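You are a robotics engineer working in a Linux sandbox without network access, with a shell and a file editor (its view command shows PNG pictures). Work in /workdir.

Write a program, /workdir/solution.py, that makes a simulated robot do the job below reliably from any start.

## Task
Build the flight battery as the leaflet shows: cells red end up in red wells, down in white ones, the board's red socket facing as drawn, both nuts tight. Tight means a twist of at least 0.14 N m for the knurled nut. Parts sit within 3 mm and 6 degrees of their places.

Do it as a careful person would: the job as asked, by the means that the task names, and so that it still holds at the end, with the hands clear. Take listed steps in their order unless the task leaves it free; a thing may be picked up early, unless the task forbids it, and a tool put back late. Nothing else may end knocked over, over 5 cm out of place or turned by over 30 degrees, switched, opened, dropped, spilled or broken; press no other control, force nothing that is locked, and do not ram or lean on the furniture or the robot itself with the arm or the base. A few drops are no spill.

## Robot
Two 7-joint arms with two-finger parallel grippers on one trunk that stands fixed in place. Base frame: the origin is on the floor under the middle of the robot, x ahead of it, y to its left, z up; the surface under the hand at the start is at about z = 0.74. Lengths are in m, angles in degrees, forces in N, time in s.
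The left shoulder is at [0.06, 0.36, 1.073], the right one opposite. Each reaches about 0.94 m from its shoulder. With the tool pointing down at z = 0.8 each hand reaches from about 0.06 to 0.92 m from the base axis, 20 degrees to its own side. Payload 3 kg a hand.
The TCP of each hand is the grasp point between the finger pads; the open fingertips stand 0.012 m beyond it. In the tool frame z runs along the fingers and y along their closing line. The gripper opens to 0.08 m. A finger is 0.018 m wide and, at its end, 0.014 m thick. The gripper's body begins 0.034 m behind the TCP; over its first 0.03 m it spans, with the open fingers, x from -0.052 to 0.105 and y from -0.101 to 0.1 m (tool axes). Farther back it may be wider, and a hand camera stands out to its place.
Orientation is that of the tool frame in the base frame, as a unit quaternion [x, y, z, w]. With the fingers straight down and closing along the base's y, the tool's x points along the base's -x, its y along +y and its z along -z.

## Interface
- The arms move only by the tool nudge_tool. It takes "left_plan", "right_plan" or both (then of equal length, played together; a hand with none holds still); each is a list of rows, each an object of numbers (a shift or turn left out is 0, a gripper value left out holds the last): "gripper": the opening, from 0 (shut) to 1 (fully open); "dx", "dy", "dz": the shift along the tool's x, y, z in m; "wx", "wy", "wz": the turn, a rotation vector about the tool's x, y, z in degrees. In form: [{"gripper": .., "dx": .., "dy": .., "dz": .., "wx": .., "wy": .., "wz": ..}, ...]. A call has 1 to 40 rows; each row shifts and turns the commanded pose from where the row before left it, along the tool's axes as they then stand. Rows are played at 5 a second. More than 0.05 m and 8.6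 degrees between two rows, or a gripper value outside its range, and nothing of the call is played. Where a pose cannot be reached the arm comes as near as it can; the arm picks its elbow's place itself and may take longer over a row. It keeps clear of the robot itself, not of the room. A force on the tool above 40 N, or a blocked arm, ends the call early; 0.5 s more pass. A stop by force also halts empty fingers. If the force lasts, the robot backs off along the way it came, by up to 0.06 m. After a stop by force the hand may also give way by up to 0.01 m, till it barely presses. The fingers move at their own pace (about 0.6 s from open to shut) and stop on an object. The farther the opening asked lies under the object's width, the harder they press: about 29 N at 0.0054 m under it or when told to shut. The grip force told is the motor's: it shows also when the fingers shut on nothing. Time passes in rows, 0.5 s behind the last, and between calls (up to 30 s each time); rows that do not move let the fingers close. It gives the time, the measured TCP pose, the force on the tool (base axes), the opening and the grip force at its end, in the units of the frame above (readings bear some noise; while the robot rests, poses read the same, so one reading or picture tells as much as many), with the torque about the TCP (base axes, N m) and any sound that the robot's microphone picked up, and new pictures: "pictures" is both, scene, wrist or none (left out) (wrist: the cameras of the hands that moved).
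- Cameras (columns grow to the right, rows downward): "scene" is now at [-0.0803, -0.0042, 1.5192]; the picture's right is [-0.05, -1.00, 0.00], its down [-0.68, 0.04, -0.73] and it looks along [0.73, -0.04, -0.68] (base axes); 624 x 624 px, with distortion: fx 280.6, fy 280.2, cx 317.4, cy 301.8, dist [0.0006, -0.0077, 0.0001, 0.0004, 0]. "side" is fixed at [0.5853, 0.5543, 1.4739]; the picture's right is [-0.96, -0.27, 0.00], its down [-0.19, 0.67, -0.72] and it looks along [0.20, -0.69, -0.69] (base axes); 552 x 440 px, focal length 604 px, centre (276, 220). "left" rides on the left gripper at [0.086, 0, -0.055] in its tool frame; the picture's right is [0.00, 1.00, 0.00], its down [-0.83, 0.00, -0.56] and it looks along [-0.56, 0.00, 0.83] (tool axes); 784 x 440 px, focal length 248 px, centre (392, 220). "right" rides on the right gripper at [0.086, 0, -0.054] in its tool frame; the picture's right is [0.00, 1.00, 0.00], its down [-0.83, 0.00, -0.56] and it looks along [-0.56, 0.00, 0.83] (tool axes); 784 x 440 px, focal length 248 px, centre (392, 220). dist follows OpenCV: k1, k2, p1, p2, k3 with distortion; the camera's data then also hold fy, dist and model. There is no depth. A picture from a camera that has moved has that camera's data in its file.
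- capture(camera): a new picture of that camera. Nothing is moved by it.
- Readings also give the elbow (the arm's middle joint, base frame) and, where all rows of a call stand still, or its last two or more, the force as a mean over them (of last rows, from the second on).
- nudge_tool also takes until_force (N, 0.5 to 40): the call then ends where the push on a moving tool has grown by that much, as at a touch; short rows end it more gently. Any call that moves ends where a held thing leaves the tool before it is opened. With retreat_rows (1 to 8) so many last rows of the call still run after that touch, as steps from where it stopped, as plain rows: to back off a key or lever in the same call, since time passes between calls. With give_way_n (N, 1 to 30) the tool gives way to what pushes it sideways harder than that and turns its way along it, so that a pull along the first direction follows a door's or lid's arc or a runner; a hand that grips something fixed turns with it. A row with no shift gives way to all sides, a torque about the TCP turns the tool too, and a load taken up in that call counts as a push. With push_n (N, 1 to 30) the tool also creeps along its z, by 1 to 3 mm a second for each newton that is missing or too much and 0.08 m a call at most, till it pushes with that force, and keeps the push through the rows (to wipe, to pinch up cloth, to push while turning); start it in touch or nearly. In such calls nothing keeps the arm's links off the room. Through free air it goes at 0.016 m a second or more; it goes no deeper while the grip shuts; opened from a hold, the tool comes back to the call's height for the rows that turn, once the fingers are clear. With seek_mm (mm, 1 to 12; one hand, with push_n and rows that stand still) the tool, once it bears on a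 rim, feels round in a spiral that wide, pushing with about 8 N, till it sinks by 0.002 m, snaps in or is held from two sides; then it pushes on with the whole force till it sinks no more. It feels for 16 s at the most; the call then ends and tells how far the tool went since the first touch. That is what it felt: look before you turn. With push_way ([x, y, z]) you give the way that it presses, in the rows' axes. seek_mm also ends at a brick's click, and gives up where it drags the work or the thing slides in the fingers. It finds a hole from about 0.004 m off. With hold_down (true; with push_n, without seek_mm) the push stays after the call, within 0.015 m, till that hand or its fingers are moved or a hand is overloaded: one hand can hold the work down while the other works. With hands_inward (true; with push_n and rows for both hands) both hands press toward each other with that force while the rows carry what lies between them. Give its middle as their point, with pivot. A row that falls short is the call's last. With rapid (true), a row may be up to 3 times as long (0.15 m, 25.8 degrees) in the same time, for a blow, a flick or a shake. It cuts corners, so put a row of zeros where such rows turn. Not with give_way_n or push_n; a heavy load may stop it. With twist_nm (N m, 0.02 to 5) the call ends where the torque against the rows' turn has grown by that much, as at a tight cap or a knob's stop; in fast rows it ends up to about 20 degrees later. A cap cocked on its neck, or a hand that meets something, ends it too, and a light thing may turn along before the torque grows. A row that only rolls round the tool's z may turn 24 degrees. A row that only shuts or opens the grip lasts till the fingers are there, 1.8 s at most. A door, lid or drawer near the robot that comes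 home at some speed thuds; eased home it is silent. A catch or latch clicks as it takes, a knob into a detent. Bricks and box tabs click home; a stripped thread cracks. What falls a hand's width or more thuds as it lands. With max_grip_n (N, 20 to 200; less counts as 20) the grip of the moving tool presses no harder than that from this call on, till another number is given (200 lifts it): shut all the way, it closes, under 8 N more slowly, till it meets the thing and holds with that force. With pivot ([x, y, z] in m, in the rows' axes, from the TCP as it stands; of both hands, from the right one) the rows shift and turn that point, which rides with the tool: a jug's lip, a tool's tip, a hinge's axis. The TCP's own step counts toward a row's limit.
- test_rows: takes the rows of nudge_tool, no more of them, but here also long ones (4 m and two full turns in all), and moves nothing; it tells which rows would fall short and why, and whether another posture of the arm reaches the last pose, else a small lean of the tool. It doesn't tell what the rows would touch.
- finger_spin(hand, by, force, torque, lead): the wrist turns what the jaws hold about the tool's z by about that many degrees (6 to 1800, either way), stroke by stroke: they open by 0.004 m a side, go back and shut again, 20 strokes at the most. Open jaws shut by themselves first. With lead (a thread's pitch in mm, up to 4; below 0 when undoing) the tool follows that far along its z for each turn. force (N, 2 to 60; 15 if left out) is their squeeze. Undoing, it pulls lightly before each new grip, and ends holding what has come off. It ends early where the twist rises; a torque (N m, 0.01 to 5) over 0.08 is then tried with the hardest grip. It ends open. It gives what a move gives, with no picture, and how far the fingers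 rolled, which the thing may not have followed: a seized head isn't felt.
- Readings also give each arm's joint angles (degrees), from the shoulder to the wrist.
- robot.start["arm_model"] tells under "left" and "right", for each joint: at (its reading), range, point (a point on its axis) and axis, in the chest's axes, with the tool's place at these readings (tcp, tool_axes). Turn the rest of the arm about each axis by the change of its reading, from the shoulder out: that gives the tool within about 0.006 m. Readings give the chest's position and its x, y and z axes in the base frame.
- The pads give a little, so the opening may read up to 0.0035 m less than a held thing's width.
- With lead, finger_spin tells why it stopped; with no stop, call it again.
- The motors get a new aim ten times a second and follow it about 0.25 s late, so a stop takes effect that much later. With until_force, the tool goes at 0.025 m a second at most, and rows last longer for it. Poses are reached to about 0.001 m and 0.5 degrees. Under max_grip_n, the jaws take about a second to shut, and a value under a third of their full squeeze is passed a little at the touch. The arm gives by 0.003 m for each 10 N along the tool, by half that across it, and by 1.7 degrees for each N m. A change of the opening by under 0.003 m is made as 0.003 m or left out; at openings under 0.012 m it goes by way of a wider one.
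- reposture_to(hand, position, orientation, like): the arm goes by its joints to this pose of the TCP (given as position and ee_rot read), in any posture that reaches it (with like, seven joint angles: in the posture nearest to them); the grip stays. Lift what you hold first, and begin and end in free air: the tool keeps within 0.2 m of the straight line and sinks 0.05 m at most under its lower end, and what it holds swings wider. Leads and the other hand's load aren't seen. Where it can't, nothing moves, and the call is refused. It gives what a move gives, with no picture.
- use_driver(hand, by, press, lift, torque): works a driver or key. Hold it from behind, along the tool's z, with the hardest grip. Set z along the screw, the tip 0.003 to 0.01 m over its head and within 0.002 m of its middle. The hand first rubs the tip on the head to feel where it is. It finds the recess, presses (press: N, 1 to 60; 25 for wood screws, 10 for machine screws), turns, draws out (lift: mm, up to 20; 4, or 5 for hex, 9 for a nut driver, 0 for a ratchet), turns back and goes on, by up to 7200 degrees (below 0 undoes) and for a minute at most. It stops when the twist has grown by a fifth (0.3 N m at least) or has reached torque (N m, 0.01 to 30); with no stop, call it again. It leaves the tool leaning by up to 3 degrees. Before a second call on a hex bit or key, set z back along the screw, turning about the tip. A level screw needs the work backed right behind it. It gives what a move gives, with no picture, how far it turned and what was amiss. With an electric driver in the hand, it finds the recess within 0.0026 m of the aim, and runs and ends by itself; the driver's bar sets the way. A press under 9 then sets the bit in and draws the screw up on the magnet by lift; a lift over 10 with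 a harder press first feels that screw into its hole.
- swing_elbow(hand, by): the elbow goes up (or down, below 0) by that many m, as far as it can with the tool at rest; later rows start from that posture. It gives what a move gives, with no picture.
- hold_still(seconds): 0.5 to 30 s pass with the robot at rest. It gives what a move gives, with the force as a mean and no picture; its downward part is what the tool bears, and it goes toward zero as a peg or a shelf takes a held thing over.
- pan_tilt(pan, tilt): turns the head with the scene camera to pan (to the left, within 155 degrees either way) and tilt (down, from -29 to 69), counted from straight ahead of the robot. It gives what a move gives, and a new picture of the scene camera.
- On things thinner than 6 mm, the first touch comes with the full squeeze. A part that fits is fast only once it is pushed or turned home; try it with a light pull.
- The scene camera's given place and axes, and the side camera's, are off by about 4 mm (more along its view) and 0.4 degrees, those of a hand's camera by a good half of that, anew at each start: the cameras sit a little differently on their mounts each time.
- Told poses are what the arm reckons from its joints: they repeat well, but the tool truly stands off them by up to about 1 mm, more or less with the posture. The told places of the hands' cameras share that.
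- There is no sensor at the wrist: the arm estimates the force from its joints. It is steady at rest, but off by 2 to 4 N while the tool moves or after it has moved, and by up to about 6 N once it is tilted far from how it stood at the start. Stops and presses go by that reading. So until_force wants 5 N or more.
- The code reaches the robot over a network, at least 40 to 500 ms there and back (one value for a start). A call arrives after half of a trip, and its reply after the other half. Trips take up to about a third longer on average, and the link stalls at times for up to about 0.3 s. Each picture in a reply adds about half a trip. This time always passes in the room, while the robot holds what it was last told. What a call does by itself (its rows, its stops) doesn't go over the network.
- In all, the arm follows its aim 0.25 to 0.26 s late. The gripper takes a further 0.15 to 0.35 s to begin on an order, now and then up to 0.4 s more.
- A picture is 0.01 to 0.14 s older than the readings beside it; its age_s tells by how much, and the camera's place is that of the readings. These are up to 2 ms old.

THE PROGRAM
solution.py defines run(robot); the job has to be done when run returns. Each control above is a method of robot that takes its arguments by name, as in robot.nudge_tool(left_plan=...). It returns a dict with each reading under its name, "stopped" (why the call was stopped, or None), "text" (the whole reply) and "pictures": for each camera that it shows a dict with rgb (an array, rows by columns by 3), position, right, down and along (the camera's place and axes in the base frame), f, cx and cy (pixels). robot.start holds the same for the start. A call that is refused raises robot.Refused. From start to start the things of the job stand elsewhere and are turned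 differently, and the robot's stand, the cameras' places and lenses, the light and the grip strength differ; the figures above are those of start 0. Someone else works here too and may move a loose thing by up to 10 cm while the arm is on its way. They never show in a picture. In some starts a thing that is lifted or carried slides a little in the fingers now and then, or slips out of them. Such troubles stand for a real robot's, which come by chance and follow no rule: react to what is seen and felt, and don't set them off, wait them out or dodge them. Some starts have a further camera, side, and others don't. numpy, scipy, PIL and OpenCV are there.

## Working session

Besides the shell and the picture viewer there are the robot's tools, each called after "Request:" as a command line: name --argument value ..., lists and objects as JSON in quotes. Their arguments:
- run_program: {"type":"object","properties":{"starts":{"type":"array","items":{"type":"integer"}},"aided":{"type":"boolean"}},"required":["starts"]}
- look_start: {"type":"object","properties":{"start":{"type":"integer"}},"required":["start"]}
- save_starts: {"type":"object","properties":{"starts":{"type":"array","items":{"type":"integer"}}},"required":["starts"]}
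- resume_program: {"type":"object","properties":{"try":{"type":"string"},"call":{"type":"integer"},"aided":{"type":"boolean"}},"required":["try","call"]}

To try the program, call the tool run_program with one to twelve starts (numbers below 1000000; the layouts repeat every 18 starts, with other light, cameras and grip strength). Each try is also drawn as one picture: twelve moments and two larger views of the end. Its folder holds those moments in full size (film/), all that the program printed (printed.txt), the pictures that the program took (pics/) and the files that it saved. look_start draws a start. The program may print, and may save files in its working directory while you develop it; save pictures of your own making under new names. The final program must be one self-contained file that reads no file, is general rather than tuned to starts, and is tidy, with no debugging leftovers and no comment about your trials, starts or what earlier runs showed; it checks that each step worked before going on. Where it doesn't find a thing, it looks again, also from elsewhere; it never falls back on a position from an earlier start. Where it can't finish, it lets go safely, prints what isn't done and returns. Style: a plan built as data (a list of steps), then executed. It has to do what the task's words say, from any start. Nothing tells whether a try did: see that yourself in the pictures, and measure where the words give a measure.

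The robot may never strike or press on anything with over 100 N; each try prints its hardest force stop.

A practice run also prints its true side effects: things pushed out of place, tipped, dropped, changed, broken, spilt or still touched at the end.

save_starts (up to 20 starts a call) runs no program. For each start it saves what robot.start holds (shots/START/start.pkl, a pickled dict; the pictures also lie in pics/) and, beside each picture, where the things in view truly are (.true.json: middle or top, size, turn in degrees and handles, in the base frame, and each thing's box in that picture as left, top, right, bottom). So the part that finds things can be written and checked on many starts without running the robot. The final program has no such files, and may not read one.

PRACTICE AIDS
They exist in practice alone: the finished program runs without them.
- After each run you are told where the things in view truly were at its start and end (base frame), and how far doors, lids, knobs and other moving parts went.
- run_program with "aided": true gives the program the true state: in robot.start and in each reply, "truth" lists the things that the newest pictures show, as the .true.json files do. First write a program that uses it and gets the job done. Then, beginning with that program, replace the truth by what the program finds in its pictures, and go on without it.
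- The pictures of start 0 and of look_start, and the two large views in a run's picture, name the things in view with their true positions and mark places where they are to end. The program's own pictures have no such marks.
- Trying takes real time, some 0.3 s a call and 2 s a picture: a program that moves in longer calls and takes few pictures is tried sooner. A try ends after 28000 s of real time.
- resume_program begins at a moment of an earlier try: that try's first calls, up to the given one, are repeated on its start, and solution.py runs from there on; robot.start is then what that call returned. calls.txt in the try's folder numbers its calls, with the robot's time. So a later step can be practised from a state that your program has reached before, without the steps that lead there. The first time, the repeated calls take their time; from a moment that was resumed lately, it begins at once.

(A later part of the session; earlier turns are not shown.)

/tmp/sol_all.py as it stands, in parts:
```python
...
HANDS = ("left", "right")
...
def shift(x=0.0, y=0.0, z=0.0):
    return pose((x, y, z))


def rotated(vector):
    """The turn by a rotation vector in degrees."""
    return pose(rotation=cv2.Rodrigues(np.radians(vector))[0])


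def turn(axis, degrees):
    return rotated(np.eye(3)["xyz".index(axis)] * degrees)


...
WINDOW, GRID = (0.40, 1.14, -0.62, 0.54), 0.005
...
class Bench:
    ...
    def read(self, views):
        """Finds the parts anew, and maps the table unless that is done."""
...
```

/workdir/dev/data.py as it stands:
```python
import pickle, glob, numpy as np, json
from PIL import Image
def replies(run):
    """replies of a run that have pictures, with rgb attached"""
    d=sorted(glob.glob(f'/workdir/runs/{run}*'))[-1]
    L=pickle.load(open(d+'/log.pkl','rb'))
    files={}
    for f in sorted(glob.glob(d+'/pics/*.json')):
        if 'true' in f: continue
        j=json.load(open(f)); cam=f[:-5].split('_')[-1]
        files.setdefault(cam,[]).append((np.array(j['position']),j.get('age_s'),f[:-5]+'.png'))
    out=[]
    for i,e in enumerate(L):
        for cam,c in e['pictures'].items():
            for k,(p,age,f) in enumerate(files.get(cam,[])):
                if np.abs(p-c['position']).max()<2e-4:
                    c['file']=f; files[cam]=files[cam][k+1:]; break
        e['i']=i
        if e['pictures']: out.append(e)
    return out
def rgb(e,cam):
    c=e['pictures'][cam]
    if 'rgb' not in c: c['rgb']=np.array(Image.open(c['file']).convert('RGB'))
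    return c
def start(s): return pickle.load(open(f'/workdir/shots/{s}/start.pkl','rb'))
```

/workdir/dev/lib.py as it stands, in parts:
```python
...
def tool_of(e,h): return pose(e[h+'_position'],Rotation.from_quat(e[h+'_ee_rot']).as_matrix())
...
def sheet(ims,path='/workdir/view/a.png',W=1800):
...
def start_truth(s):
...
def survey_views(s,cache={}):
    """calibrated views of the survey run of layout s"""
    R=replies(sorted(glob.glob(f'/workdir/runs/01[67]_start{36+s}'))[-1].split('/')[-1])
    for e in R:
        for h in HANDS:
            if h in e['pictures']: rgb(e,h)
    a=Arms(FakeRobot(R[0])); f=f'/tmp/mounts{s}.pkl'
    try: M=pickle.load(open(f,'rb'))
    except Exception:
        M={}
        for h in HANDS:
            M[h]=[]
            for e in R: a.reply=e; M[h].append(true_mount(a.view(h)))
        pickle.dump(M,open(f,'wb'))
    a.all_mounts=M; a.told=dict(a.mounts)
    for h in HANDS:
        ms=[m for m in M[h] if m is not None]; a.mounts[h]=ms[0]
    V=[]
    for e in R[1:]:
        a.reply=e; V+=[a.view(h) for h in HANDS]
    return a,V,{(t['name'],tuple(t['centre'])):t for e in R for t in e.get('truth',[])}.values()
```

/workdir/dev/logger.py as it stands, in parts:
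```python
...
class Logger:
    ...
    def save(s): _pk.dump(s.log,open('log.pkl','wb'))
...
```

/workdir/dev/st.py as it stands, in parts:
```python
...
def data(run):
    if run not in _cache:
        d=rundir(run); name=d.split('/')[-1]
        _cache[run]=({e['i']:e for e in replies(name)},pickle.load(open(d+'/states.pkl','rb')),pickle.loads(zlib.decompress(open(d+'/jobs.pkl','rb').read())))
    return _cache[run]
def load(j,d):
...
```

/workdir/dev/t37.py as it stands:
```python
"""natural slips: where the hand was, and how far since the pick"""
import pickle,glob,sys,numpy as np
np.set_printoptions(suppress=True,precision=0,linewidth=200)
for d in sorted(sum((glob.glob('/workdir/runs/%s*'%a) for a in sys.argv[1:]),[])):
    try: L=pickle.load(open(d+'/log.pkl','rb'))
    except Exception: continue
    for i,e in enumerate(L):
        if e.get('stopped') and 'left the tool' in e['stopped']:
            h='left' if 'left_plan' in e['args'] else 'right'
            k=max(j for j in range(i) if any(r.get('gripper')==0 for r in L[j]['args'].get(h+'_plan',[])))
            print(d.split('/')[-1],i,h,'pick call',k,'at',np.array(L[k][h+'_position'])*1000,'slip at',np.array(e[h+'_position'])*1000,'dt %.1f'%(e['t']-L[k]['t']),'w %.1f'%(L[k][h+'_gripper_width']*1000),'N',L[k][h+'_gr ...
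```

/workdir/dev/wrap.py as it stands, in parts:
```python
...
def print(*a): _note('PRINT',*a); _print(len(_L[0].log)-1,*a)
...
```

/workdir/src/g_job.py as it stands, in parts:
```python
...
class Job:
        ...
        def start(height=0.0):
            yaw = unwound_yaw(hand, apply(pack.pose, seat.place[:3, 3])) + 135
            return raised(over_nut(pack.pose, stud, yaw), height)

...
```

View /workdir/view/a.png

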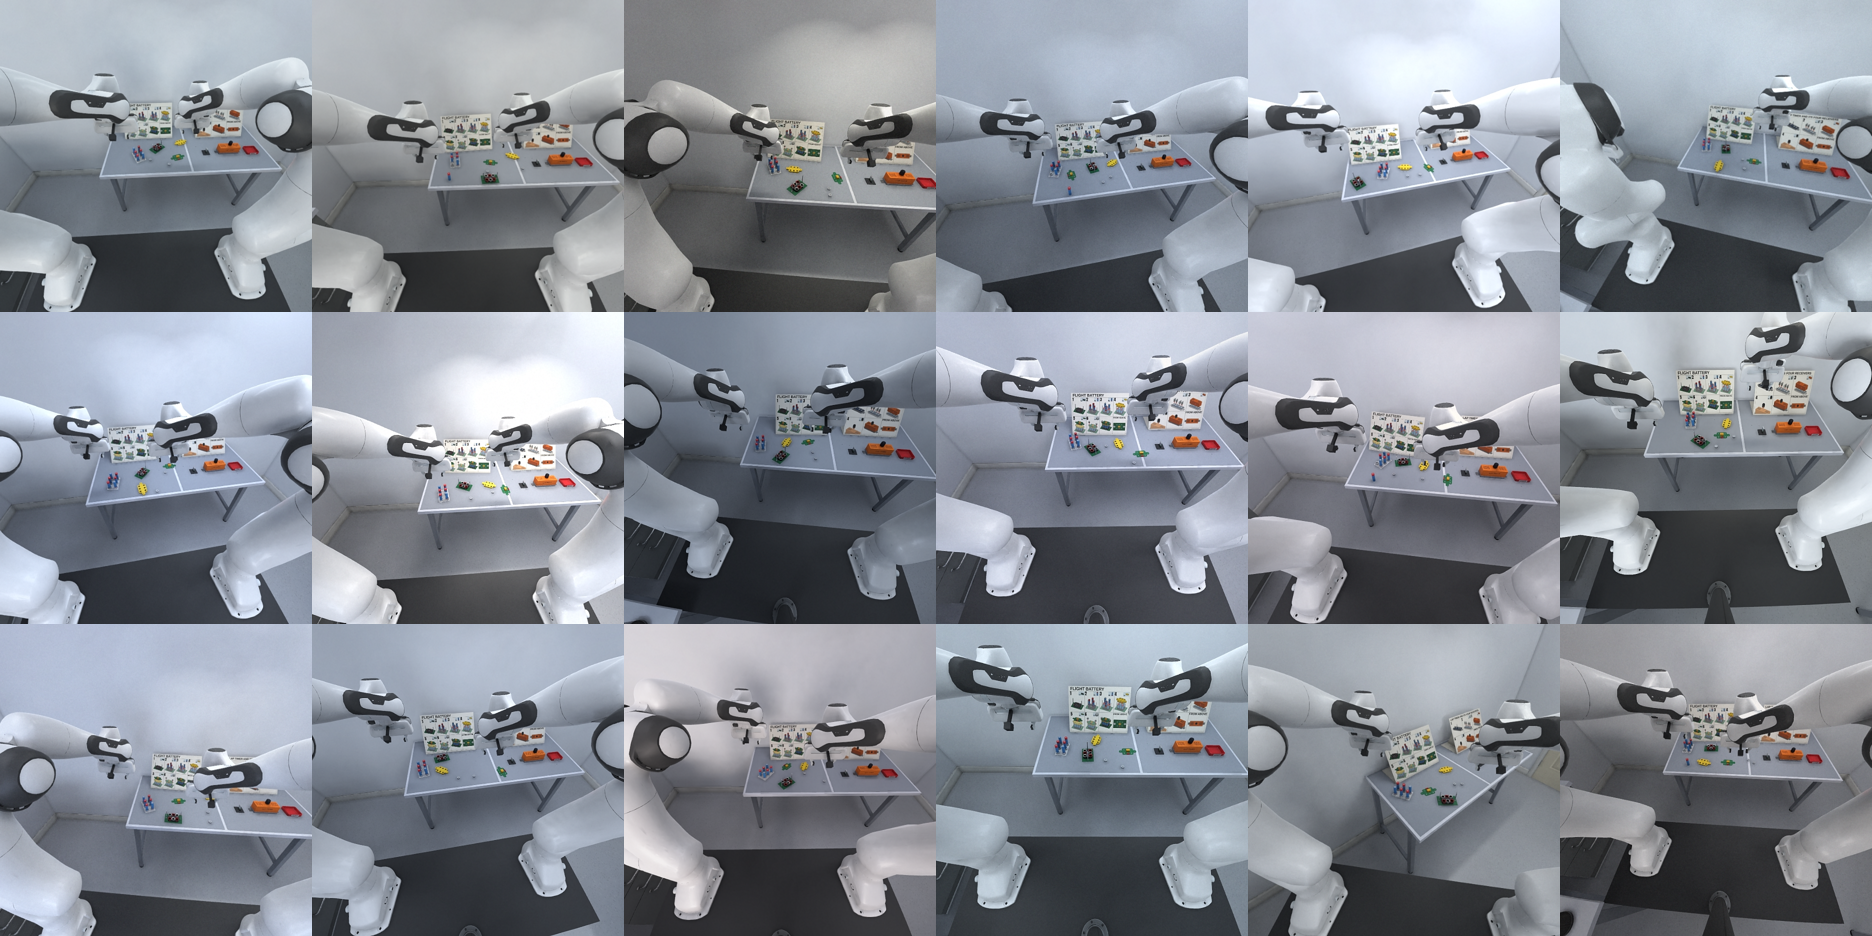

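```bash
cd /workdir/dev; cat > t44.py <<'E'
from lib import *
for s in range(18):
    T=start_truth(s)
    if s==0: print(sorted(set(t['name'] for t in T)))
    d=start(s)
    L=[t for t in T if 'leaflet' in t['name'] or 'stand' in t['name'] or 'card' in t['name']]
    print(s,'L',np.array(d['left_position']),'R',np.array(d['right_position']),[(t['name'][:12],np.round(t['centre'][:2],3).tolist(),t.get('yaw')) for t in L])
E
python3 t44.py; cat ../runs/030_start88/notes.txt | head -20
```

```text
[]
0 L [0.5  0.16 1.09] R [ 0.62 -0.24  1.03] []
1 L [0.49 0.21 1.04] R [ 0.58 -0.24  1.04] [('card holder', [0.72, -0.525], -90.0)]
2 L [0.6  0.16 1.  ] R [ 0.56 -0.32  1.04] [('card holder', [0.72, -0.525], -90.0)]
3 L [0.58 0.19 1.07] R [ 0.52 -0.23  1.06] []
4 L [0.57 0.22 1.1 ] R [ 0.47 -0.3   1.1 ] []
5 L [0.31 0.7  1.  ] R [ 0.67 -0.12  1.07] [('card holder', [0.72, -0.325], -90.0)]
6 L [0.65 0.26 1.03] R [ 0.5  -0.15  1.07] []
7 L [0.54 0.16 1.04] R [ 0.61 -0.23  1.04] []
8 L [0.55 0.35 1.03] R [ 0.54 -0.12  1.06] []
9 L [0.52 0.23 1.07] R [ 0.62 -0.27  1.04] []
10 L [0.45 0.34 1.1 ] R [ 0.48 -0.07  1.02] [('card holder', [0.72, -0.325], -90.0)]
11 L [0.47 0.33 1.04] R [ 0.66 -0.21  1.1 ] []
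12 L [0.6  0.29 1.07] R [ 0.49 -0.19  1.02] []
13 L [0.64 0.27 1.07] R [ 0.51 -0.23  1.04] []
14 L [0.67 0.18 1.08] R [ 0.47 -0.22  1.07] []
15 L [0.52 0.31 1.07] R [ 0.55 -0.24  1.03] []
16 L [0.57 0.27 1.07] R [ 0.52 -0.27  1.08] []
17 L [0.5  0.27 1.09] R [ 0.48 -0.07  1.02] [('card holder', [0.72, -0.325], -90.0)]
   0 STEP find the parts t 0.0 real 0
   4    text stops so far: 1, the hardest at 40 N
   4 PRINT find the parts: the left arm was stopped: stopped in row 6 (left hand): the force on the tool passed its limit at 40 N (the readings are from after the stop); the commanded pose is now the measured one
   5    text stops so far: 1, the hardest at 40 N
   6    text stops so far: 1, the hardest at 40 N
   7    text stops so far: 1, the hardest at 40 N
   8    text stops so far: 1, the hardest at 40 N
   9    text stops so far: 2, the hardest at 40 N
   9  survey missing [] ba0(600 -149 740 0.95) ce1(591 95 777 0.75) ce1(600 136 777 0.70) ce1(641 126 777 0.67) ce1(652 166 777 0.63) ce2(610 177 777 0.58) ce2(630 85 777 0.57) sp4(903 -155 740 0.88) bo5(666 -34 740 0.89) nu6(750 -207 740 1.00) nu6(758 -258 740 1.00)
   9 PRINT find the parts: the left arm was stopped: stopped in row 6 (left hand): the force on the tool passed its limit at 40 N (the readings are from after the stop); the commanded pose is now the measured one
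  10    text stops so far: 2, the hardest at 40 N
  11    text stops so far: 2, the hardest at 40 N
  12    text stops so far: 2, the hardest at 40 N
  13    text stops so far: 2, the hardest at 40 N
  14    text stops so far: 3, the hardest at 40 N
  14  survey missing [] ba0(601 -149 740 0.96) ce1(590 95 777 0.77) ce1(601 136 777 0.72) ce2(631 85 777 0.67) ce1(652 167 777 0.66) ce1(642 126 777 0.60) ce2(611 177 777 0.59) sp4(904 -155 740 0.86) bo5(665 -34 740 0.88) nu6(751 -207 740 1.00) nu6(759 -258 740 1.00)
  14 PRINT find the parts: the left arm was stopped: stopped in row 6 (left hand): the force on the tool passed its limit at 40 N (the readings are from after the stop); the commanded pose is now the measured one
  15    text stops so far: 3, the hardest at 40 N
  16    text stops so far: 3, the hardest at 40 N
  17    text stops so far: 3, the hardest at 40 N
```

```bash
cd /workdir/dev; cat ../shots/16/pics/000_scene.true.json | head -c 2500; echo; cat > t44.py <<'E'
from lib import *
for s in range(18):
    R=replies(sorted(glob.glob(f'/workdir/runs/01[67]_start{36+s}'))[-1].split('/')[-1])
    T={}
    for e in R:
        for t in e.get('truth',[]): T[t['name'],round(t['centre'][0],2),round(t['centre'][1],2)]=t
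    if s==0: print(sorted(set(k[0] for k in T)))
    print(s,[(t['name'][:16],np.round(t['centre'][:2],3).tolist(),t.get('yaw')) for t in T.values() if not any(w in t['name'] for w in('cell','nut','board','base','screw','lid','case'))][:4])
E
python3 t44.py
```

```text
{"time_s": 0.0, "things": [{"name": "pack base", "centre": [0.601, -0.149, 0.78], "size": [0.118, 0.074, 0.08], "yaw": -82.0, "tilt": 0, "foot_top_z": [0.74, 0.82], "box": [377, 336, 420, 363]}, {"name": "flight cell", "centre": [0.591, 0.095, 0.776], "size": [0.018, 0.018, 0.065], "yaw": -15.0, "tilt": 0, "foot_top_z": [0.744, 0.809], "box": [316, 331, 323, 348]}, {"name": "flight cell", "centre": [0.632, 0.084, 0.776], "size": [0.018, 0.018, 0.065], "yaw": 35.0, "tilt": 180, "foot_top_z": [0.744, 0.809], "box": [321, 322, 327, 339]}, {"name": "flight cell", "centre": [0.602, 0.135, 0.776], "size": [0.018, 0.018, 0.065], "yaw": 85.0, "tilt": 0, "foot_top_z": [0.744, 0.809], "box": [304, 327, 310, 344]}, {"name": "flight cell", "centre": [0.642, 0.125, 0.776], "size": [0.018, 0.018, 0.065], "yaw": 135.0, "tilt": 0, "foot_top_z": [0.744, 0.809], "box": [309, 319, 315, 334]}, {"name": "flight cell", "centre": [0.612, 0.176, 0.776], "size": [0.018, 0.018, 0.065], "yaw": -175.0, "tilt": 180, "foot_top_z": [0.744, 0.809], "box": [291, 324, 298, 340]}, {"name": "flight cell", "centre": [0.653, 0.165, 0.776], "size": [0.018, 0.018, 0.065], "yaw": -125.0, "tilt": 0, "foot_top_z": [0.744, 0.809], "box": [297, 315, 303, 331]}, {"name": "cell spacer", "centre": [0.903, -0.156, 0.746], "size": [0.112, 0.058, 0.011], "yaw": -63.0, "tilt": 0, "foot_top_z": [0.74, 0.751], "box": [382, 285, 410, 299]}, {"name": "contact board", "centre": [0.665, -0.035, 0.748], "size": [0.114, 0.058, 0.017], "yaw": 120.0, "tilt": 0, "foot_top_z":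 [0.74, 0.757], "box": [345, 327, 377, 344]}, {"name": "knurled nut", "centre": [0.759, -0.258, 0.746], "size": [0.019, 0.02, 0.013], "yaw": -71.0, "tilt": 0, "foot_top_z": [0.74, 0.753], "box": [425, 317, 431, 323]}, {"name": "knurled nut", "centre": [0.75, -0.208, 0.746], "size": [0.019, 0.02, 0.013], "yaw": -42.0, "tilt": 0, "foot_top_z": [0.74, 0.753], "box": [410, 317, 417, 323]}, {"name": "cell holder", "centre": [0.622, 0.13, 0.748], "size": [0.076, 0.118, 0.016], "yaw": -15.0, "tilt": 0, "foot_top_z": [0.74, 0.756], "box": [288, 327, 330, 353]}]}
[]
0 []
1 [('receiver', [0.72, -0.525], -90.0), ('card holder', [0.72, -0.525], -90.0), ('flight battery l', [1.001, 0.004], -86.0)]
2 [('receiver', [0.72, -0.525], -90.0), ('card holder', [0.72, -0.525], -90.0), ('flight battery l', [1.013, -0.019], -94.0)]
3 [('receiver', [0.72, -0.525], -90.0), ('flight battery l', [1.015, -0.089], -90.0), ('card holder', [0.72, -0.525], -90.0)]
4 [('receiver', [0.72, -0.525], -90.0), ('card holder', [0.72, -0.525], -90.0), ('flight battery l', [0.942, 0.018], -92.0)]
5 [('receiver', [0.72, -0.325], -90.0), ('card holder', [0.72, -0.325], -90.0), ('flight battery l', [1.023, 0.148], -90.0), ('timer cover', [0.725, -0.5], -90.0)]
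6 []
7 []
8 []
9 []
10 [('receiver', [0.72, -0.325], -90.0), ('card holder', [0.72, -0.325], -90.0), ('flight battery l', [0.98, 0.196], -98.0), ('timer cover', [0.725, -0.5], -90.0)]
11 []
12 [('flight battery l', [1.017, -0.064], -93.0), ('receiver', [0.72, -0.525], -90.0), ('card holder', [0.72, -0.525], -90.0)]
13 []
14 []
15 []
16 [('flight battery l', [0.921, 0.109], -44.0)]
17 [('receiver', [0.72, -0.325], -90.0), ('card holder', [0.72, -0.325], -90.0), ('flight battery l', [1.007, 0.118], -87.0), ('timer cover', [0.725, -0.5], -90.0)]
```

```bash
cd /workdir; python3 -c "
from PIL import Image
import glob
a=Image.open('shots/16/pics/000_scene.png').convert('RGB')
b=Image.open('shots/16/pics/000_side.png').convert('RGB')
c=Image.open('shots/16/pics/000_left.png').convert('RGB')
d=Image.open('shots/16/pics/000_right.png').convert('RGB')
W=Image.new('RGB',(1570,1064))
W.paste(a,(0,0));W.paste(b,(630,0));W.paste(c,(0,624));W.paste(d,(786,624))
W.save('view/a.png')
"
```

```text
(no output)
```

View /workdir/view/a.png

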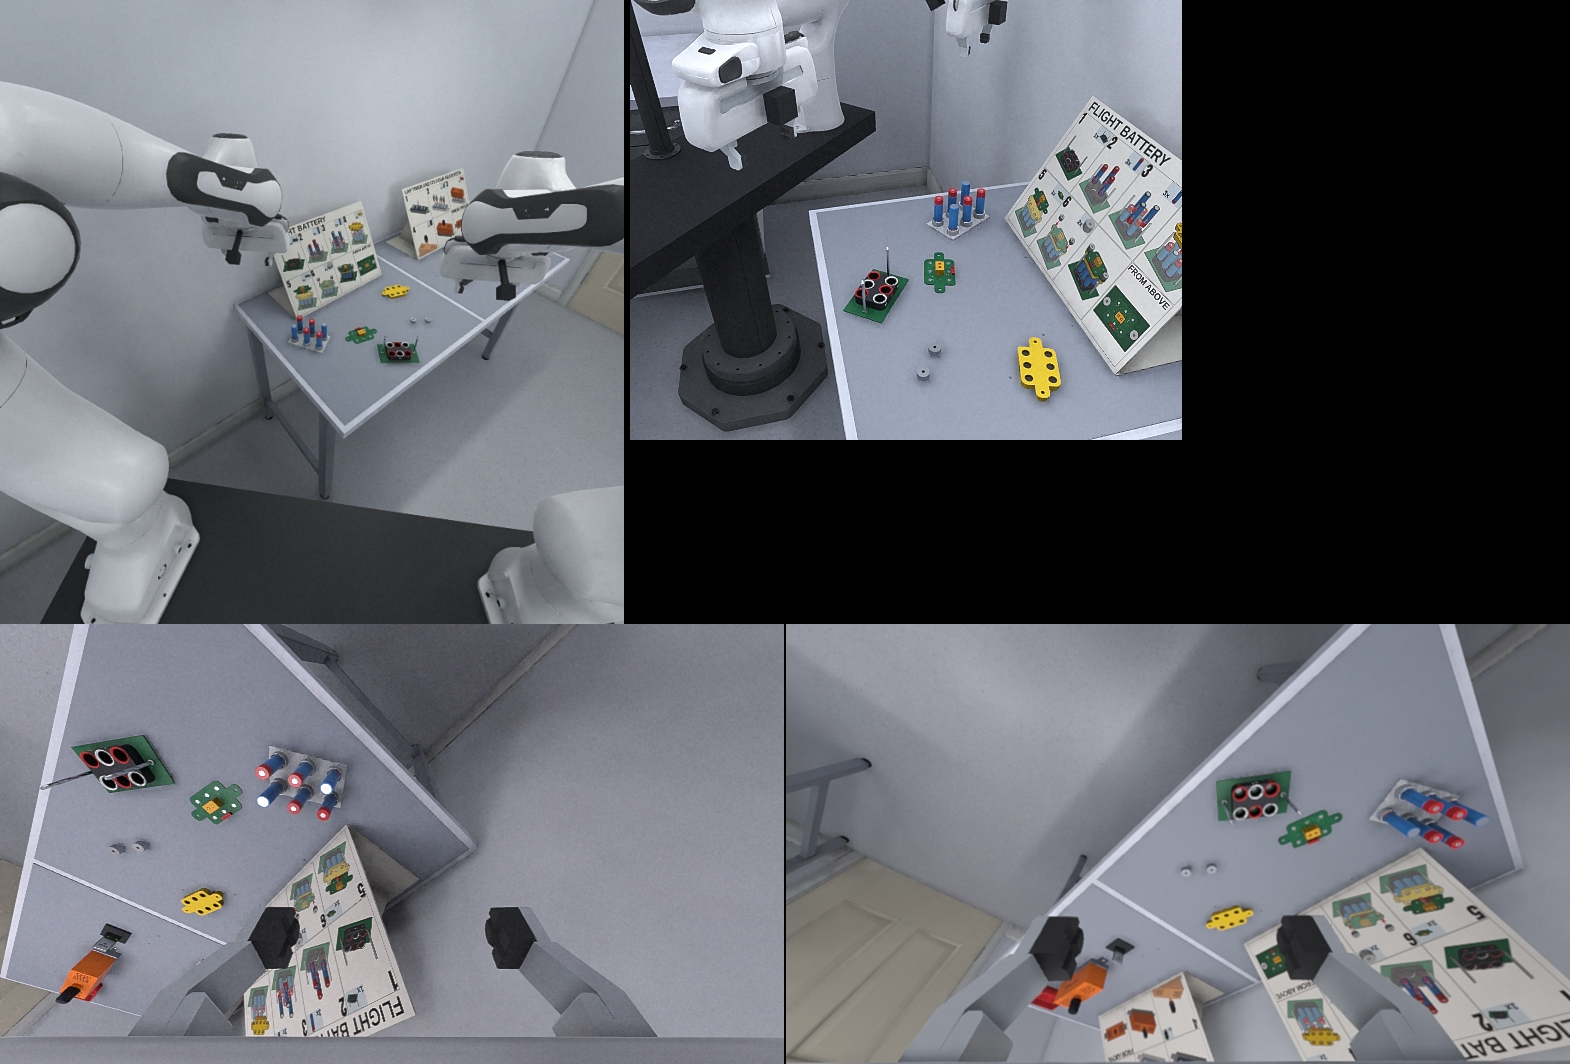

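```bash
cd /workdir/dev; cat t14.py | head -40; tail -22 lib.py; cat t38.py; cat ed.py; cat build.sh
```

```text
from lib import *
import time
def load(s):
    P,H,top,sl=pickle.load(open(f'/tmp/bench{s}.pkl','rb')); b=Bench(); b.parts=[Part(RESTS[i],p) for i,p in P]
    b.pack,b.heights,b.top,b.sleeves,b.mapped=b.parts[0],H,top,sl,True
    return b
def gs(g): return 'NONE' if g is None else '%s%d%s'%(g.hand[0],g.pitch,'!' if g.grip.cost else '')
SEATS=[s.arguments[0] for s in PLAN if s.arguments and isinstance(s.arguments[0],Seat)]
if __name__=='__main__':
  for s in (map(int,sys.argv[1:]) if sys.argv[1:] else range(18)):
    b=load(s); t=time.time(); pack=work_spot(b); c=0; t1=time.time()-t
    out='%d spot %.3f %.3f %.0f %.1fs '%(s,*pack[:2,3],heading(pack[:3,0]),t1)
    if pack is not b.pack.pose: out+=gs(best_grasp(b,[b.pack],pack,(0,180),[]))
    else: out+='stay'
    b.pack.pose=pack; t=time.time()
    for seat in SEATS:
        parts=b.named(seat.name)
        g=best_grasp(b,parts,pack@seat.place,seat.turns,[]); out+=' | '+gs(g)
        p=g.part if g else parts[0]
        b.parts.remove(p)
        if g and p.name=='cell' and handovers_needed(g.in_hand,seat.place): H=handover_poses(b,g.hand,g.in_hand); out+='*'+str(H and H[1][:2,3])
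        elif g and best_placing(g.hand,p,g.in_hand,g.grip.width*MM,pack@seat.place,seat.turns,b.obstacles())[0]==np.inf: out+='INF'
        b.fill(seat)
    print(out,'%.0fs'%(time.time()-t))
def run_dir(start): return sorted(glob.glob(f'/workdir/runs/*_start{start}'))[-1].split('/')[-1]
def survey_views(s,cache={}):
    """calibrated views of the survey run of layout s"""
    R=replies(sorted(glob.glob(f'/workdir/runs/01[67]_start{36+s}'))[-1].split('/')[-1])
    for e in R:
        for h in HANDS:
            if h in e['pictures']: rgb(e,h)
    a=Arms(FakeRobot(R[0])); f=f'/tmp/mounts{s}.pkl'
    try: M=pickle.load(open(f,'rb'))
    except Exception:
        M={}
        for h in HANDS:
            M[h]=[]
            for e in R: a.reply=e; M[h].append(true_mount(a.view(h)))
        pickle.dump(M,open(f,'wb'))
    a.all_mounts=M; a.told=dict(a.mounts)
    for h in HANDS:
        ms=[m for m in M[h] if m is not None]; a.mounts[h]=ms[0]
    V=[]
    for e in R[1:]:
        a.reply=e; V+=[a.view(h) for h in HANDS]
    return a,V,{(t['name'],tuple(t['centre'])):t for e in R for t in e.get('truth',[])}.values()
"""all drops: where, and how the thing came to rest"""
import pickle,glob,sys,re,numpy as np
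np.set_printoptions(suppress=True,precision=0,linewidth=200)
NAME={'base':'pack base','spacer':'cell spacer','board':'contact board','nut':'knurled nut','cell':'flight cell'}
for d in sorted(sum((glob.glob('/workdir/runs/%s*'%a) for a in sys.argv[1:]),[])):
    L=pickle.load(open(d+'/log.pkl','rb')); N=open(d+'/notes.txt').read().split('\n')
    for k,l in enumerate(N):
        m=re.match(r' *(\d+) PRINT .*the (\w+) slipped out of the (\w+)',l)
        if not m: continue
        i,name,h=int(m[1]),NAME[m[2]],m[3]; art=any('DROP' in x for x in N[k-2:k])
        p=np.array(L[i][h+'_position'])
        before=[t for t in L[i-3]['truth'] if t['name']==name]
        sv=[int(x.split()[0]) for x in N[k:] if 'survey' in x]
        if not sv: continue
        after=[t for e in L[sv[0]-4:sv[0]+1] for t in e['truth'] if t['name']==name]
        new=[t for t in after if all(np.linalg.norm(np.array(t['centre'])-b['centre'])>0.002 for b in before)]
        t=max(new,key=lambda t:min([np.linalg.norm(np.array(t['centre'])-b['centre']) for b in before]+[9])) if new else None
        nxt=[x for x in N[k+1:] if 'PRINT' in x or 'STEP' in x]
        print(d.split('start')[-1],i,'art' if art else 'NAT',m[2],'at',p*1000,'->',(np.array(t['centre'])*1000,'tilt',t['tilt'],'d %.0f'%(1000*np.linalg.norm(t['centre'][:2]-p[:2]))) if t else 'unseen','|',nxt[0].split(':')[-1][:45] if 'PRINT' in nxt[0] and 'slipped' not in nxt[0] else '')
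class Ed:
    def __init__(s,name):
        import glob
        s.p=glob.glob('/workdir/src/%s_*.py'%name)[0] if len(name)==1 else name; s.s=open(s.p).read()
    def __call__(s,a,b):
        assert s.s.count(a)==1,(s.s.count(a),a)
        s.s=s.s.replace(a,b); open(s.p,'w').write(s.s); return s
#!/bin/sh
cd /workdir
if [ "$1" = final ]; then cat src/[a-z]_*.py > solution.py; else cat src/[a-z]_*.py dev/wrap.py > solution.py; [ -n "$1" ] && echo "$1" >> solution.py; fi
python3 -c "import solution"
```

```bash
cd /workdir/dev; cat > t45.py <<'E'
from st import *
import os
def edges(top):
    hull=cv2.convexHull(cv2.findNonZero(top.astype(np.uint8)))[:,0,::-1]*GRID+WINDOW[::2]
    sides=(np.roll(hull,1,0)-hull)@(1,1j)
    yaw=np.angle((np.abs(sides)*np.exp(4j*np.angle(sides))).sum(),deg=True)/4
    normals=[turn('z',yaw+k)[:2,0] for k in (-90,0,90)]
    return yaw,[(n,(hull@n).max()) for n in normals if n[0]>0.35]
ims=[]
for d in sorted(glob.glob('/workdir/runs/02[56]_*')+glob.glob('/workdir/runs/030*'),key=lambda d:int(d.split('start')[-1])%18):
    J=pickle.loads(zlib.decompress(open(d+'/jobs.pkl','rb').read())); s=int(d.split('start')[-1])
    if len(J)<2: print(s,'none'); continue
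    top,H=J[1]['top'],J[1]['heights']; yaw,W=edges(top)
    print(s,s%18,'%.1f'%yaw,W)
    im=np.dstack([top*120,top*120+(H>0)*60,np.minimum(255,H*900+(H>0)*80)]).astype(np.uint8)[::-1,::-1].copy()
    for t in J[1]['parts']:
        q=((t[1][:2,3]-WINDOW[::2])/GRID); cv2.circle(im,(int(im.shape[1]-q[1]),int(im.shape[0]-q[0])),2,(255,255,255),-1)
    cv2.putText(im,'%d/%d'%(s,s%18),(2,12),0,0.45,(255,255,0)); ims.append(im)
sheet(ims,W=1640)
E
python3 t45.py | cut -c1-100; python3 t38.py 025 026 030 | grep NAT
```

```text
54 0 0.1 [(array([1., 0.]), np.float64(1.119725316382308))]
72 0 -0.1 [(array([ 1., -0.]), np.float64(1.1246339103427616))]
90 0 0.1 [(array([1., 0.]), np.float64(1.1201104854251236))]
55 1 -0.2 [(array([ 1., -0.]), np.float64(1.1213672343911247))]
73 1 -0.1 [(array([ 1., -0.]), np.float64(1.1203956138730664))]
91 1 -0.4 [(array([ 1.  , -0.01]), np.float64(1.1201986399027966))]
74 2 2.6 [(array([1.  , 0.05]), np.float64(1.1082354245749593))]
92 2 -0.3 [(array([ 1., -0.]), np.float64(1.1261748048881992))]
75 3 -0.4 [(array([ 1.  , -0.01]), np.float64(1.1156072685658092))]
3 3 -0.3 [(array([ 1.  , -0.01]), np.float64(1.1198343963794484))]
93 3 -0.3 [(array([ 1., -0.]), np.float64(1.1102579112063085))]
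76 4 4.6 [(array([1.  , 0.08]), np.float64(1.1155136523622236))]
4 4 4.6 [(array([1.  , 0.08]), np.float64(1.0989912319628192))]
94 4 4.5 [(array([1.  , 0.08]), np.float64(1.1061865184013975))]
77 5 0.2 [(array([1., 0.]), np.float64(1.1150110276399725))]
59 5 0.1 [(array([1., 0.]), np.float64(1.1200612158770091))]
95 5 -0.2 [(array([ 1., -0.]), np.float64(1.1204745438566581))]
78 6 -0.3 [(array([ 1.  , -0.01]), np.float64(1.121178418646883))]
60 6 -0.3 [(array([ 1.  , -0.01]), np.float64(1.121237494291763))]
61 7 0.1 [(array([1., 0.]), np.float64(1.1247665910611986))]
79 7 0.0 [(array([1., 0.]), np.float64(1.1250033720917096))]
80 8 -4.3 [(array([ 1.  , -0.08]), np.float64(1.108491290203218))]
62 8 -4.7 [(array([ 1.  , -0.08]), np.float64(1.105119115152597))]
9 9 0.1 [(array([1., 0.]), np.float64(1.1250075677760352))]
81 9 0.1 [(array([1., 0.]), np.float64(1.125008262712839))]
10 10 2.9 [(array([1.  , 0.05]), np.float64(1.12711164883187))]
82 10 3.1 [(array([1.  , 0.05]), np.float64(1.1224207984627543))]
83 11 -0.2 [(array([ 1., -0.]), np.float64(1.1190378603356992))]
84 12 0.1 [(array([1., 0.]), np.float64(1.119960608401828))]
85 13 0.0 [(array([1., 0.]), np.float64(1.1250035164767558))]
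14 14 -1.9 [(array([ 1.  , -0.03]), np.float64(1.1172243032783429))]
86 14 -1.7 [(array([ 1.  , -0.03]), np.float64(1.1180714183337588))]
15 15 -0.4 [(array([ 1.  , -0.01]), np.float64(1.118594278171579))]
87 15 -0.3 [(array([ 1., -0.]), np.float64(1.1243236433802684))]
88 none
89 17 -0.4 [(array([ 1.  , -0.01]), np.float64(1.1159227704142989))]
10 108 NAT board at [ 654. -149.  850.] -> (array([ 651., -170.,  748.]), 'tilt', 0, 'd 21') |  the fingers missed the board
14 12 NAT base at [631. -63. 824.] -> unseen | 
14 162 NAT nut at [ 637. -229.  827.] -> (array([ 637., -252.,  746.]), 'tilt', 0, 'd 23') | 
4 12 NAT base at [637. 186. 820.] -> (array([629., 162., 780.]), 'tilt', 0, 'd 25') | 
4 173 NAT nut at [ 618. -192.  870.] -> (array([ 618., -215.,  746.]), 'tilt', 0, 'd 23') | 
60 22 NAT cell at [690.  82. 899.] -> (array([681., 107., 772.]), 'tilt', 0, 'd 27') | 
9 67 NAT cell at [714.  98. 840.] -> unseen | 
75 117 NAT cell at [806. 100. 840.] -> unseen | 
76 58 NAT cell at [696. -39. 859.] -> unseen | 
76 76 NAT cell at [735. -52. 870.] -> unseen | 
76 246 NAT spacer at [ 723. -190.  830.] -> unseen | 
83 142 NAT cell at [518. 103. 834.] -> (array([548.,  92., 772.]), 'tilt', 180, 'd 32') | 
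83 266 NAT spacer at [684.  64. 816.] -> (array([694.,  56., 747.]), 'tilt', 1, 'd 13') | 
85 44 NAT cell at [624.  47. 863.] -> (array([622.,  45., 772.]), 'tilt', 0, 'd 3') | 
85 165 NAT board at [718. -92. 854.] -> (array([720., -91., 820.]), 'tilt', 0, 'd 2') | 
87 22 NAT cell at [591. 117. 870.] -> (array([534., 136.,   9.]), 'tilt', 90, 'd 60') | 
87 53 NAT cell at [714. 168. 846.] -> unseen | 
90 68 NAT cell at [653.  78. 833.] -> unseen | 
92 56 NAT cell at [748.  78. 840.] -> unseen | 
93 168 NAT board at [734.  23. 825.] -> (array([736.,  22., 748.]), 'tilt', 0, 'd 2') | 
93 216 NAT nut at [ 607. -192.  812.] -> (array([ 634., -204.,  750.]), 'tilt', 90, 'd 30') |  the nut is not where it was
94 44 NAT cell at [695. -40. 853.] -> unseen | 
94 61 NAT cell at [695. -38. 874.] -> (array([692., -62., 761.]), 'tilt', 113, 'd 24') | 
```

View /workdir/view/a.png

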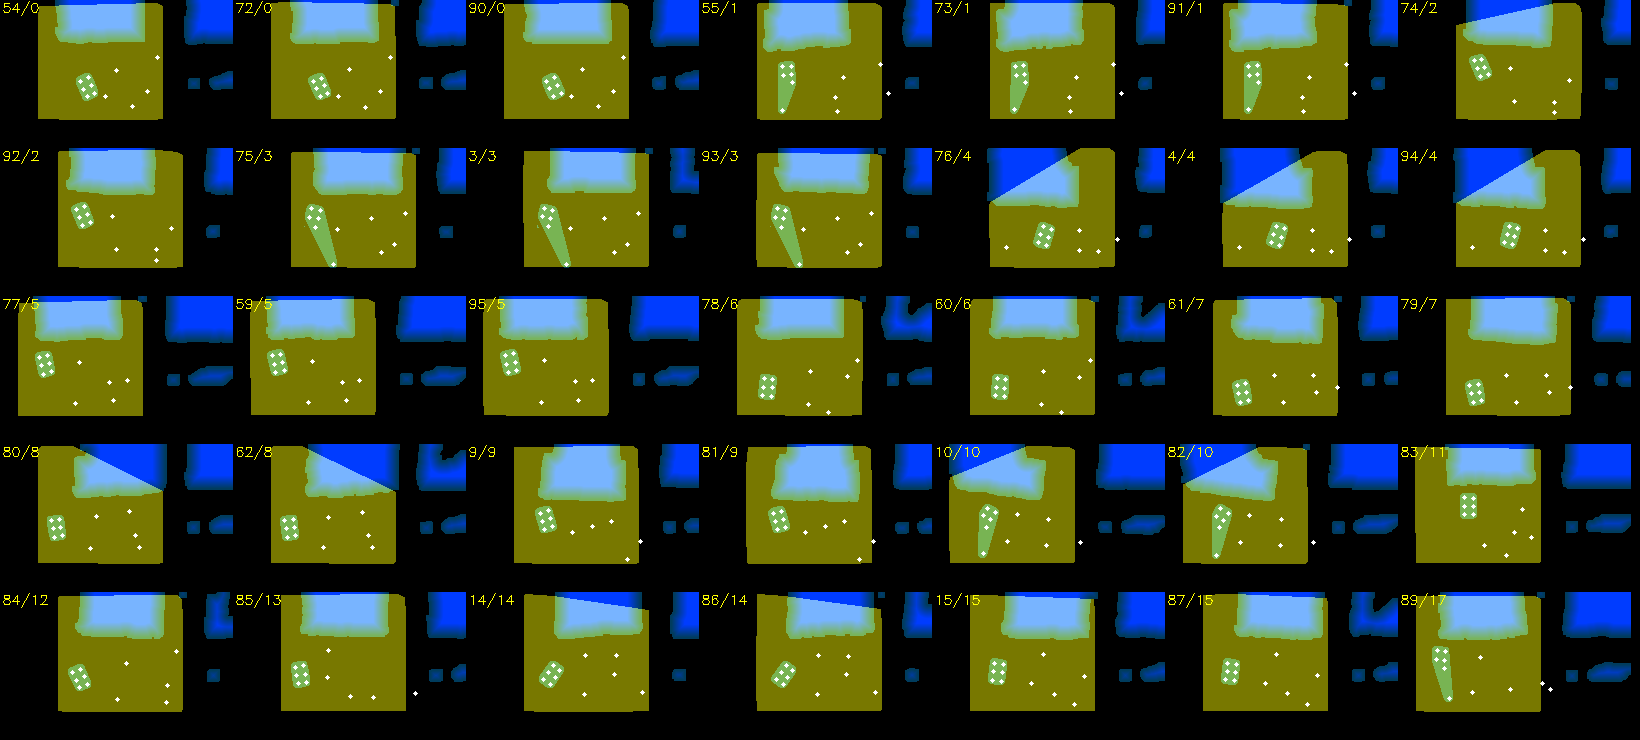

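```bash
cd /workdir/dev; grep -n "PRINT\|DROP\|STEP" ../runs/030_start86/notes.txt | tail -22 | cut -c1-150; cat > t46.py <<'E'
from st import *
# how near to the table's near/left edge do carried things get, and how high
for d in sorted(glob.glob('/workdir/runs/02[56]_*')+glob.glob('/workdir/runs/030*')):
    L=pickle.load(open(d+'/log.pkl','rb')); out=[]
    for a,b in zip(L,L[1:]):
        if b['call']!='nudge_tool': continue
        for h in HANDS:
            rows=b['args'].get(h+'_plan')
            if rows and a[h+'_grasp_force']>10 and 0.002<a[h+'_gripper_width']<0.075 and not any('gripper' in r for r in rows):
                T=tool_of(a,h); P=[T[:3,3]]
                for r in rows:
                    T=T@shift(r.get('dx',0),r.get('dy',0),r.get('dz',0))@rotated([r.get(k,0) for k in('wx','wy','wz')]); P.append(T[:3,3])
                P=np.array(P)
                if P[:,0].min()<0.56: out.append('%s w%.0f %s->%s minx %.0f maxz %.0f'%(h[0],a[h+'_gripper_width']*1000,(P[0]*1000).round(),(P[-1]*1000).round(),P[:,0].min()*1000,P[:,2].max()*1000))
    print(d.split('/')[-1],len(out)); 
    for o in out[:3]: print('    ',o)
E
python3 t46.py | head -90
```

```text
35:  38 STEP cell red end up in the well at (0, 17.5) t 100.0 real 90
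48:  49 STEP cell red end down in the well at (0, -17.5) t 125.5 real 112
61:  60 STEP cell red end down in the well at (-24, 17.5) t 153.9 real 134
74:  71 STEP cell red end down in the well at (24, 17.5) t 182.1 real 155
90:  91 STEP spacer t 232.9 real 187
103: 102 STEP board t 260.9 real 206
116: 113 STEP screw nut 1 on t 287.5 real 223
138: 151 STEP screw nut 2 on t 399.8 real 311
143: 158 DROP at [ 635.8 -259.3  820.4]
144: 159 PRINT screw nut 2 on: the nut slipped out of the right hand
152: 175 DROP at [ 635.1 -258.5  810. ]
153: 176 PRINT screw nut 2 on: the nut slipped out of the right hand
161: 192 DROP at [ 631.5 -136.7  834.9]
162: 193 PRINT screw nut 2 on: the nut slipped out of the right hand
170: 209 DROP at [549.1 -96.5 829.8]
171: 210 PRINT screw nut 2 on: the nut slipped out of the right hand
180: 226 DROP at [468.5 -78.3 830.1]
181: 227 PRINT screw nut 2 on: the nut slipped out of the right hand
187: 241 PRINT screw nut 2 on: the nut is not where it was
193: 254 PRINT screw nut 2 on: the nut is not where it was
199: 267 PRINT screw nut 2 on: the nut is not where it was
200: 270 PRINT Not done: screw nut 2 on; tighten nut 1; tighten nut 2; hands clear
025_start10 1
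     l w18 [632. -31. 757.]->[654.   7. 851.] minx 552 maxz 851
025_start14 1
     r w18 [ 726. -195.  755.]->[607.   5. 850.] minx 527 maxz 850
025_start15 3
     l w18 [783. 230. 802.]->[614.  50. 892.] minx 534 maxz 892
     l w19 [630. -68. 755.]->[629. 116. 849.] minx 549 maxz 850
     l w18 [723. 212. 862.]->[630.  -1. 783.] minx 550 maxz 862
025_start3 3
     r w17 [559.  35. 802.]->[ 729. -139.  892.] minx 479 maxz 892
     r w18 [616. -28. 798.]->[715. -92. 892.] minx 536 maxz 892
     r w19 [ 617. -195.  755.]->[ 718. -167.  850.] minx 537 maxz 850
025_start4 2
     l w18 [707.   1. 803.]->[633. 160. 892.] minx 553 maxz 892
     r w18 [747. -12. 803.]->[598. 112. 893.] minx 518 maxz 893
025_start54 2
     l w4 [757.  -3. 802.]->[585. 168. 827.] minx 505 maxz 830
     l w19 [658.  21. 755.]->[587.  73. 849.] minx 507 maxz 849
025_start55 1
     r w19 [ 650. -140.  755.]->[630.  49. 849.] minx 550 maxz 850
025_start59 3
     l w17 [630.  43. 798.]->[704. 158. 892.] minx 550 maxz 892
     l w58 [606. 167. 754.]->[722. 134. 848.] minx 526 maxz 848
     l w18 [617. -22. 756.]->[725. 175. 850.] minx 537 maxz 850
025_start60 2
     r w58 [597.  -3. 753.]->[719. -31. 847.] minx 517 maxz 847
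     r w18 [ 576. -151.  755.]->[723.  14. 849.] minx 496 maxz 849
025_start61 3
     l w18 [610. 170. 801.]->[710.  29. 891.] minx 530 maxz 891
     l w18 [618. 127. 802.]->[743.  19. 892.] minx 538 maxz 892
     l w19 [611. -43. 755.]->[732.  49. 849.] minx 531 maxz 849
025_start62 3
     l w17 [757. 287. 802.]->[613. -23. 892.] minx 533 maxz 892
     r w19 [ 622. -151.  755.]->[632. -49. 849.] minx 542 maxz 849
     r w18 [ 683. -134.  755.]->[632.  43. 849.] minx 552 maxz 850
025_start9 4
     l w18 [714. 152. 802.]->[612.  24. 891.] minx 532 maxz 891
     l w17 [756. 164. 802.]->[613. -25. 891.] minx 533 maxz 891
     l w17 [795. 175. 802.]->[613.  -0. 892.] minx 533 maxz 892
026_start72 2
     l w17 [674.  71. 803.]->[583. 186. 893.] minx 503 maxz 893
     l w23 [656. -66. 757.]->[576. 168. 848.] minx 520 maxz 848
026_start73 3
     r w4 [ 508. -122.  817.]->[ 508. -122.  817.] minx 508 maxz 817
     r w4 [ 507. -122.  817.]->[630. -78. 823.] minx 507 maxz 823
     l w17 [764. 123. 802.]->[613. -25. 892.] minx 533 maxz 892
026_start74 0
026_start75 3
     r w18 [558.  35. 803.]->[ 729. -139.  893.] minx 478 maxz 893
     r w71 [ 638. -238.  773.]->[ 682. -126.  848.] minx 559 maxz 848
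     r w19 [ 617. -196.  756.]->[ 717. -166.  850.] minx 537 maxz 850
026_start76 1
     r w17 [668.  14. 803.]->[602. -23. 892.] minx 522 maxz 892
026_start77 0
026_start78 0
026_start79 2
     l w17 [539.  58. 755.]->[640. -99. 956.] minx 539 maxz 956
     l w19 [609. -46. 756.]->[730.  46. 850.] minx 529 maxz 850
026_start80 0
026_start81 2
     l w17 [713. 151. 803.]->[612. -24. 892.] minx 532 maxz 892
     l w17 [793. 175. 802.]->[612.   1. 892.] minx 532 maxz 892
026_start82 5
     l w18 [587. 289. 796.]->[567.  83. 891.] minx 487 maxz 891
     l w18 [542. 192. 797.]->[566.  59. 891.] minx 462 maxz 891
     r w23 [ 648. -199.  756.]->[585.  57. 850.] minx 505 maxz 850
026_start83 5
     l w17 [562.  90. 798.]->[613. 135. 892.] minx 482 maxz 892
     l w18 [549.  94. 798.]->[613. 136. 892.] minx 469 maxz 892
     l w17 [559. 124. 759.]->[600. -59. 958.] minx 559 maxz 958
030_start84 3
     l w18 [663. 146. 803.]->[586. -19. 892.] minx 506 maxz 892
     l w18 [701. 163. 802.]->[585. -66. 891.] minx 505 maxz 891
     l w17 [680. 108. 803.]->[587. -42. 893.] minx 507 maxz 893
030_start85 3
     r w58 [628. -13. 765.]->[720. -93. 850.] minx 548 maxz 850
     r w23 [ 607. -328.  757.]->[719. -92. 851.] minx 527 maxz 851
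     r w19 [ 613. -156.  754.]->[ 719. -140.  848.] minx 533 maxz 848
030_start86 1
     l w18 [678. 124. 803.]->[611. -14. 892.] minx 531 maxz 892
030_start87 2
     l w17 [777. 187. 802.]->[613.  76. 892.] minx 533 maxz 892
     l w18 [784. 230. 802.]->[613.  52. 892.] minx 533 maxz 892
030_start88 0
030_start89 3
     r w17 [584.  46. 799.]->[783. -23. 893.] minx 504 maxz 893
     l w58 [639. 172. 756.]->[766.  -2. 849.] minx 559 maxz 849
     r w23 [542.  -5. 758.]->[765.  -1. 852.] minx 542 maxz 852
030_start90 5
     l w18 [673.  71. 802.]->[583. 186. 891.] minx 503 maxz 891
```

```bash
cd /workdir/dev; python3 t38.py 026 030 | grep -v unseen | sed -e 's/(array(//; s/), .tilt.,/ tilt/' | awk '{print}' | cut -c1-130 | grep art | awk -F"'d " '{split($2,a,"'"'"'"); split($1,b," "); print b[4], a[1]}' | sort -k1,1 -k2,2n | awk '{d[$1]=d[$1]" "$2} END{for(k in d) print k, d[k]}'; python3 t37.py 2>&1 | tail -30
```

```text
spacer  1 1 2 2 3 3 4 4 5 6 16 20 24 65 405
nut  0 0 0 0 1 1 1 1 1 1 1 1 1 2 3 3 4 9
cell  0 1 1 1 2 2 2 2 2 3 4 4 5 6 8 11 19 20 22 22 23 29 32 39 40 41 42 45 45 47 827
board  2 2 4 4 6
```

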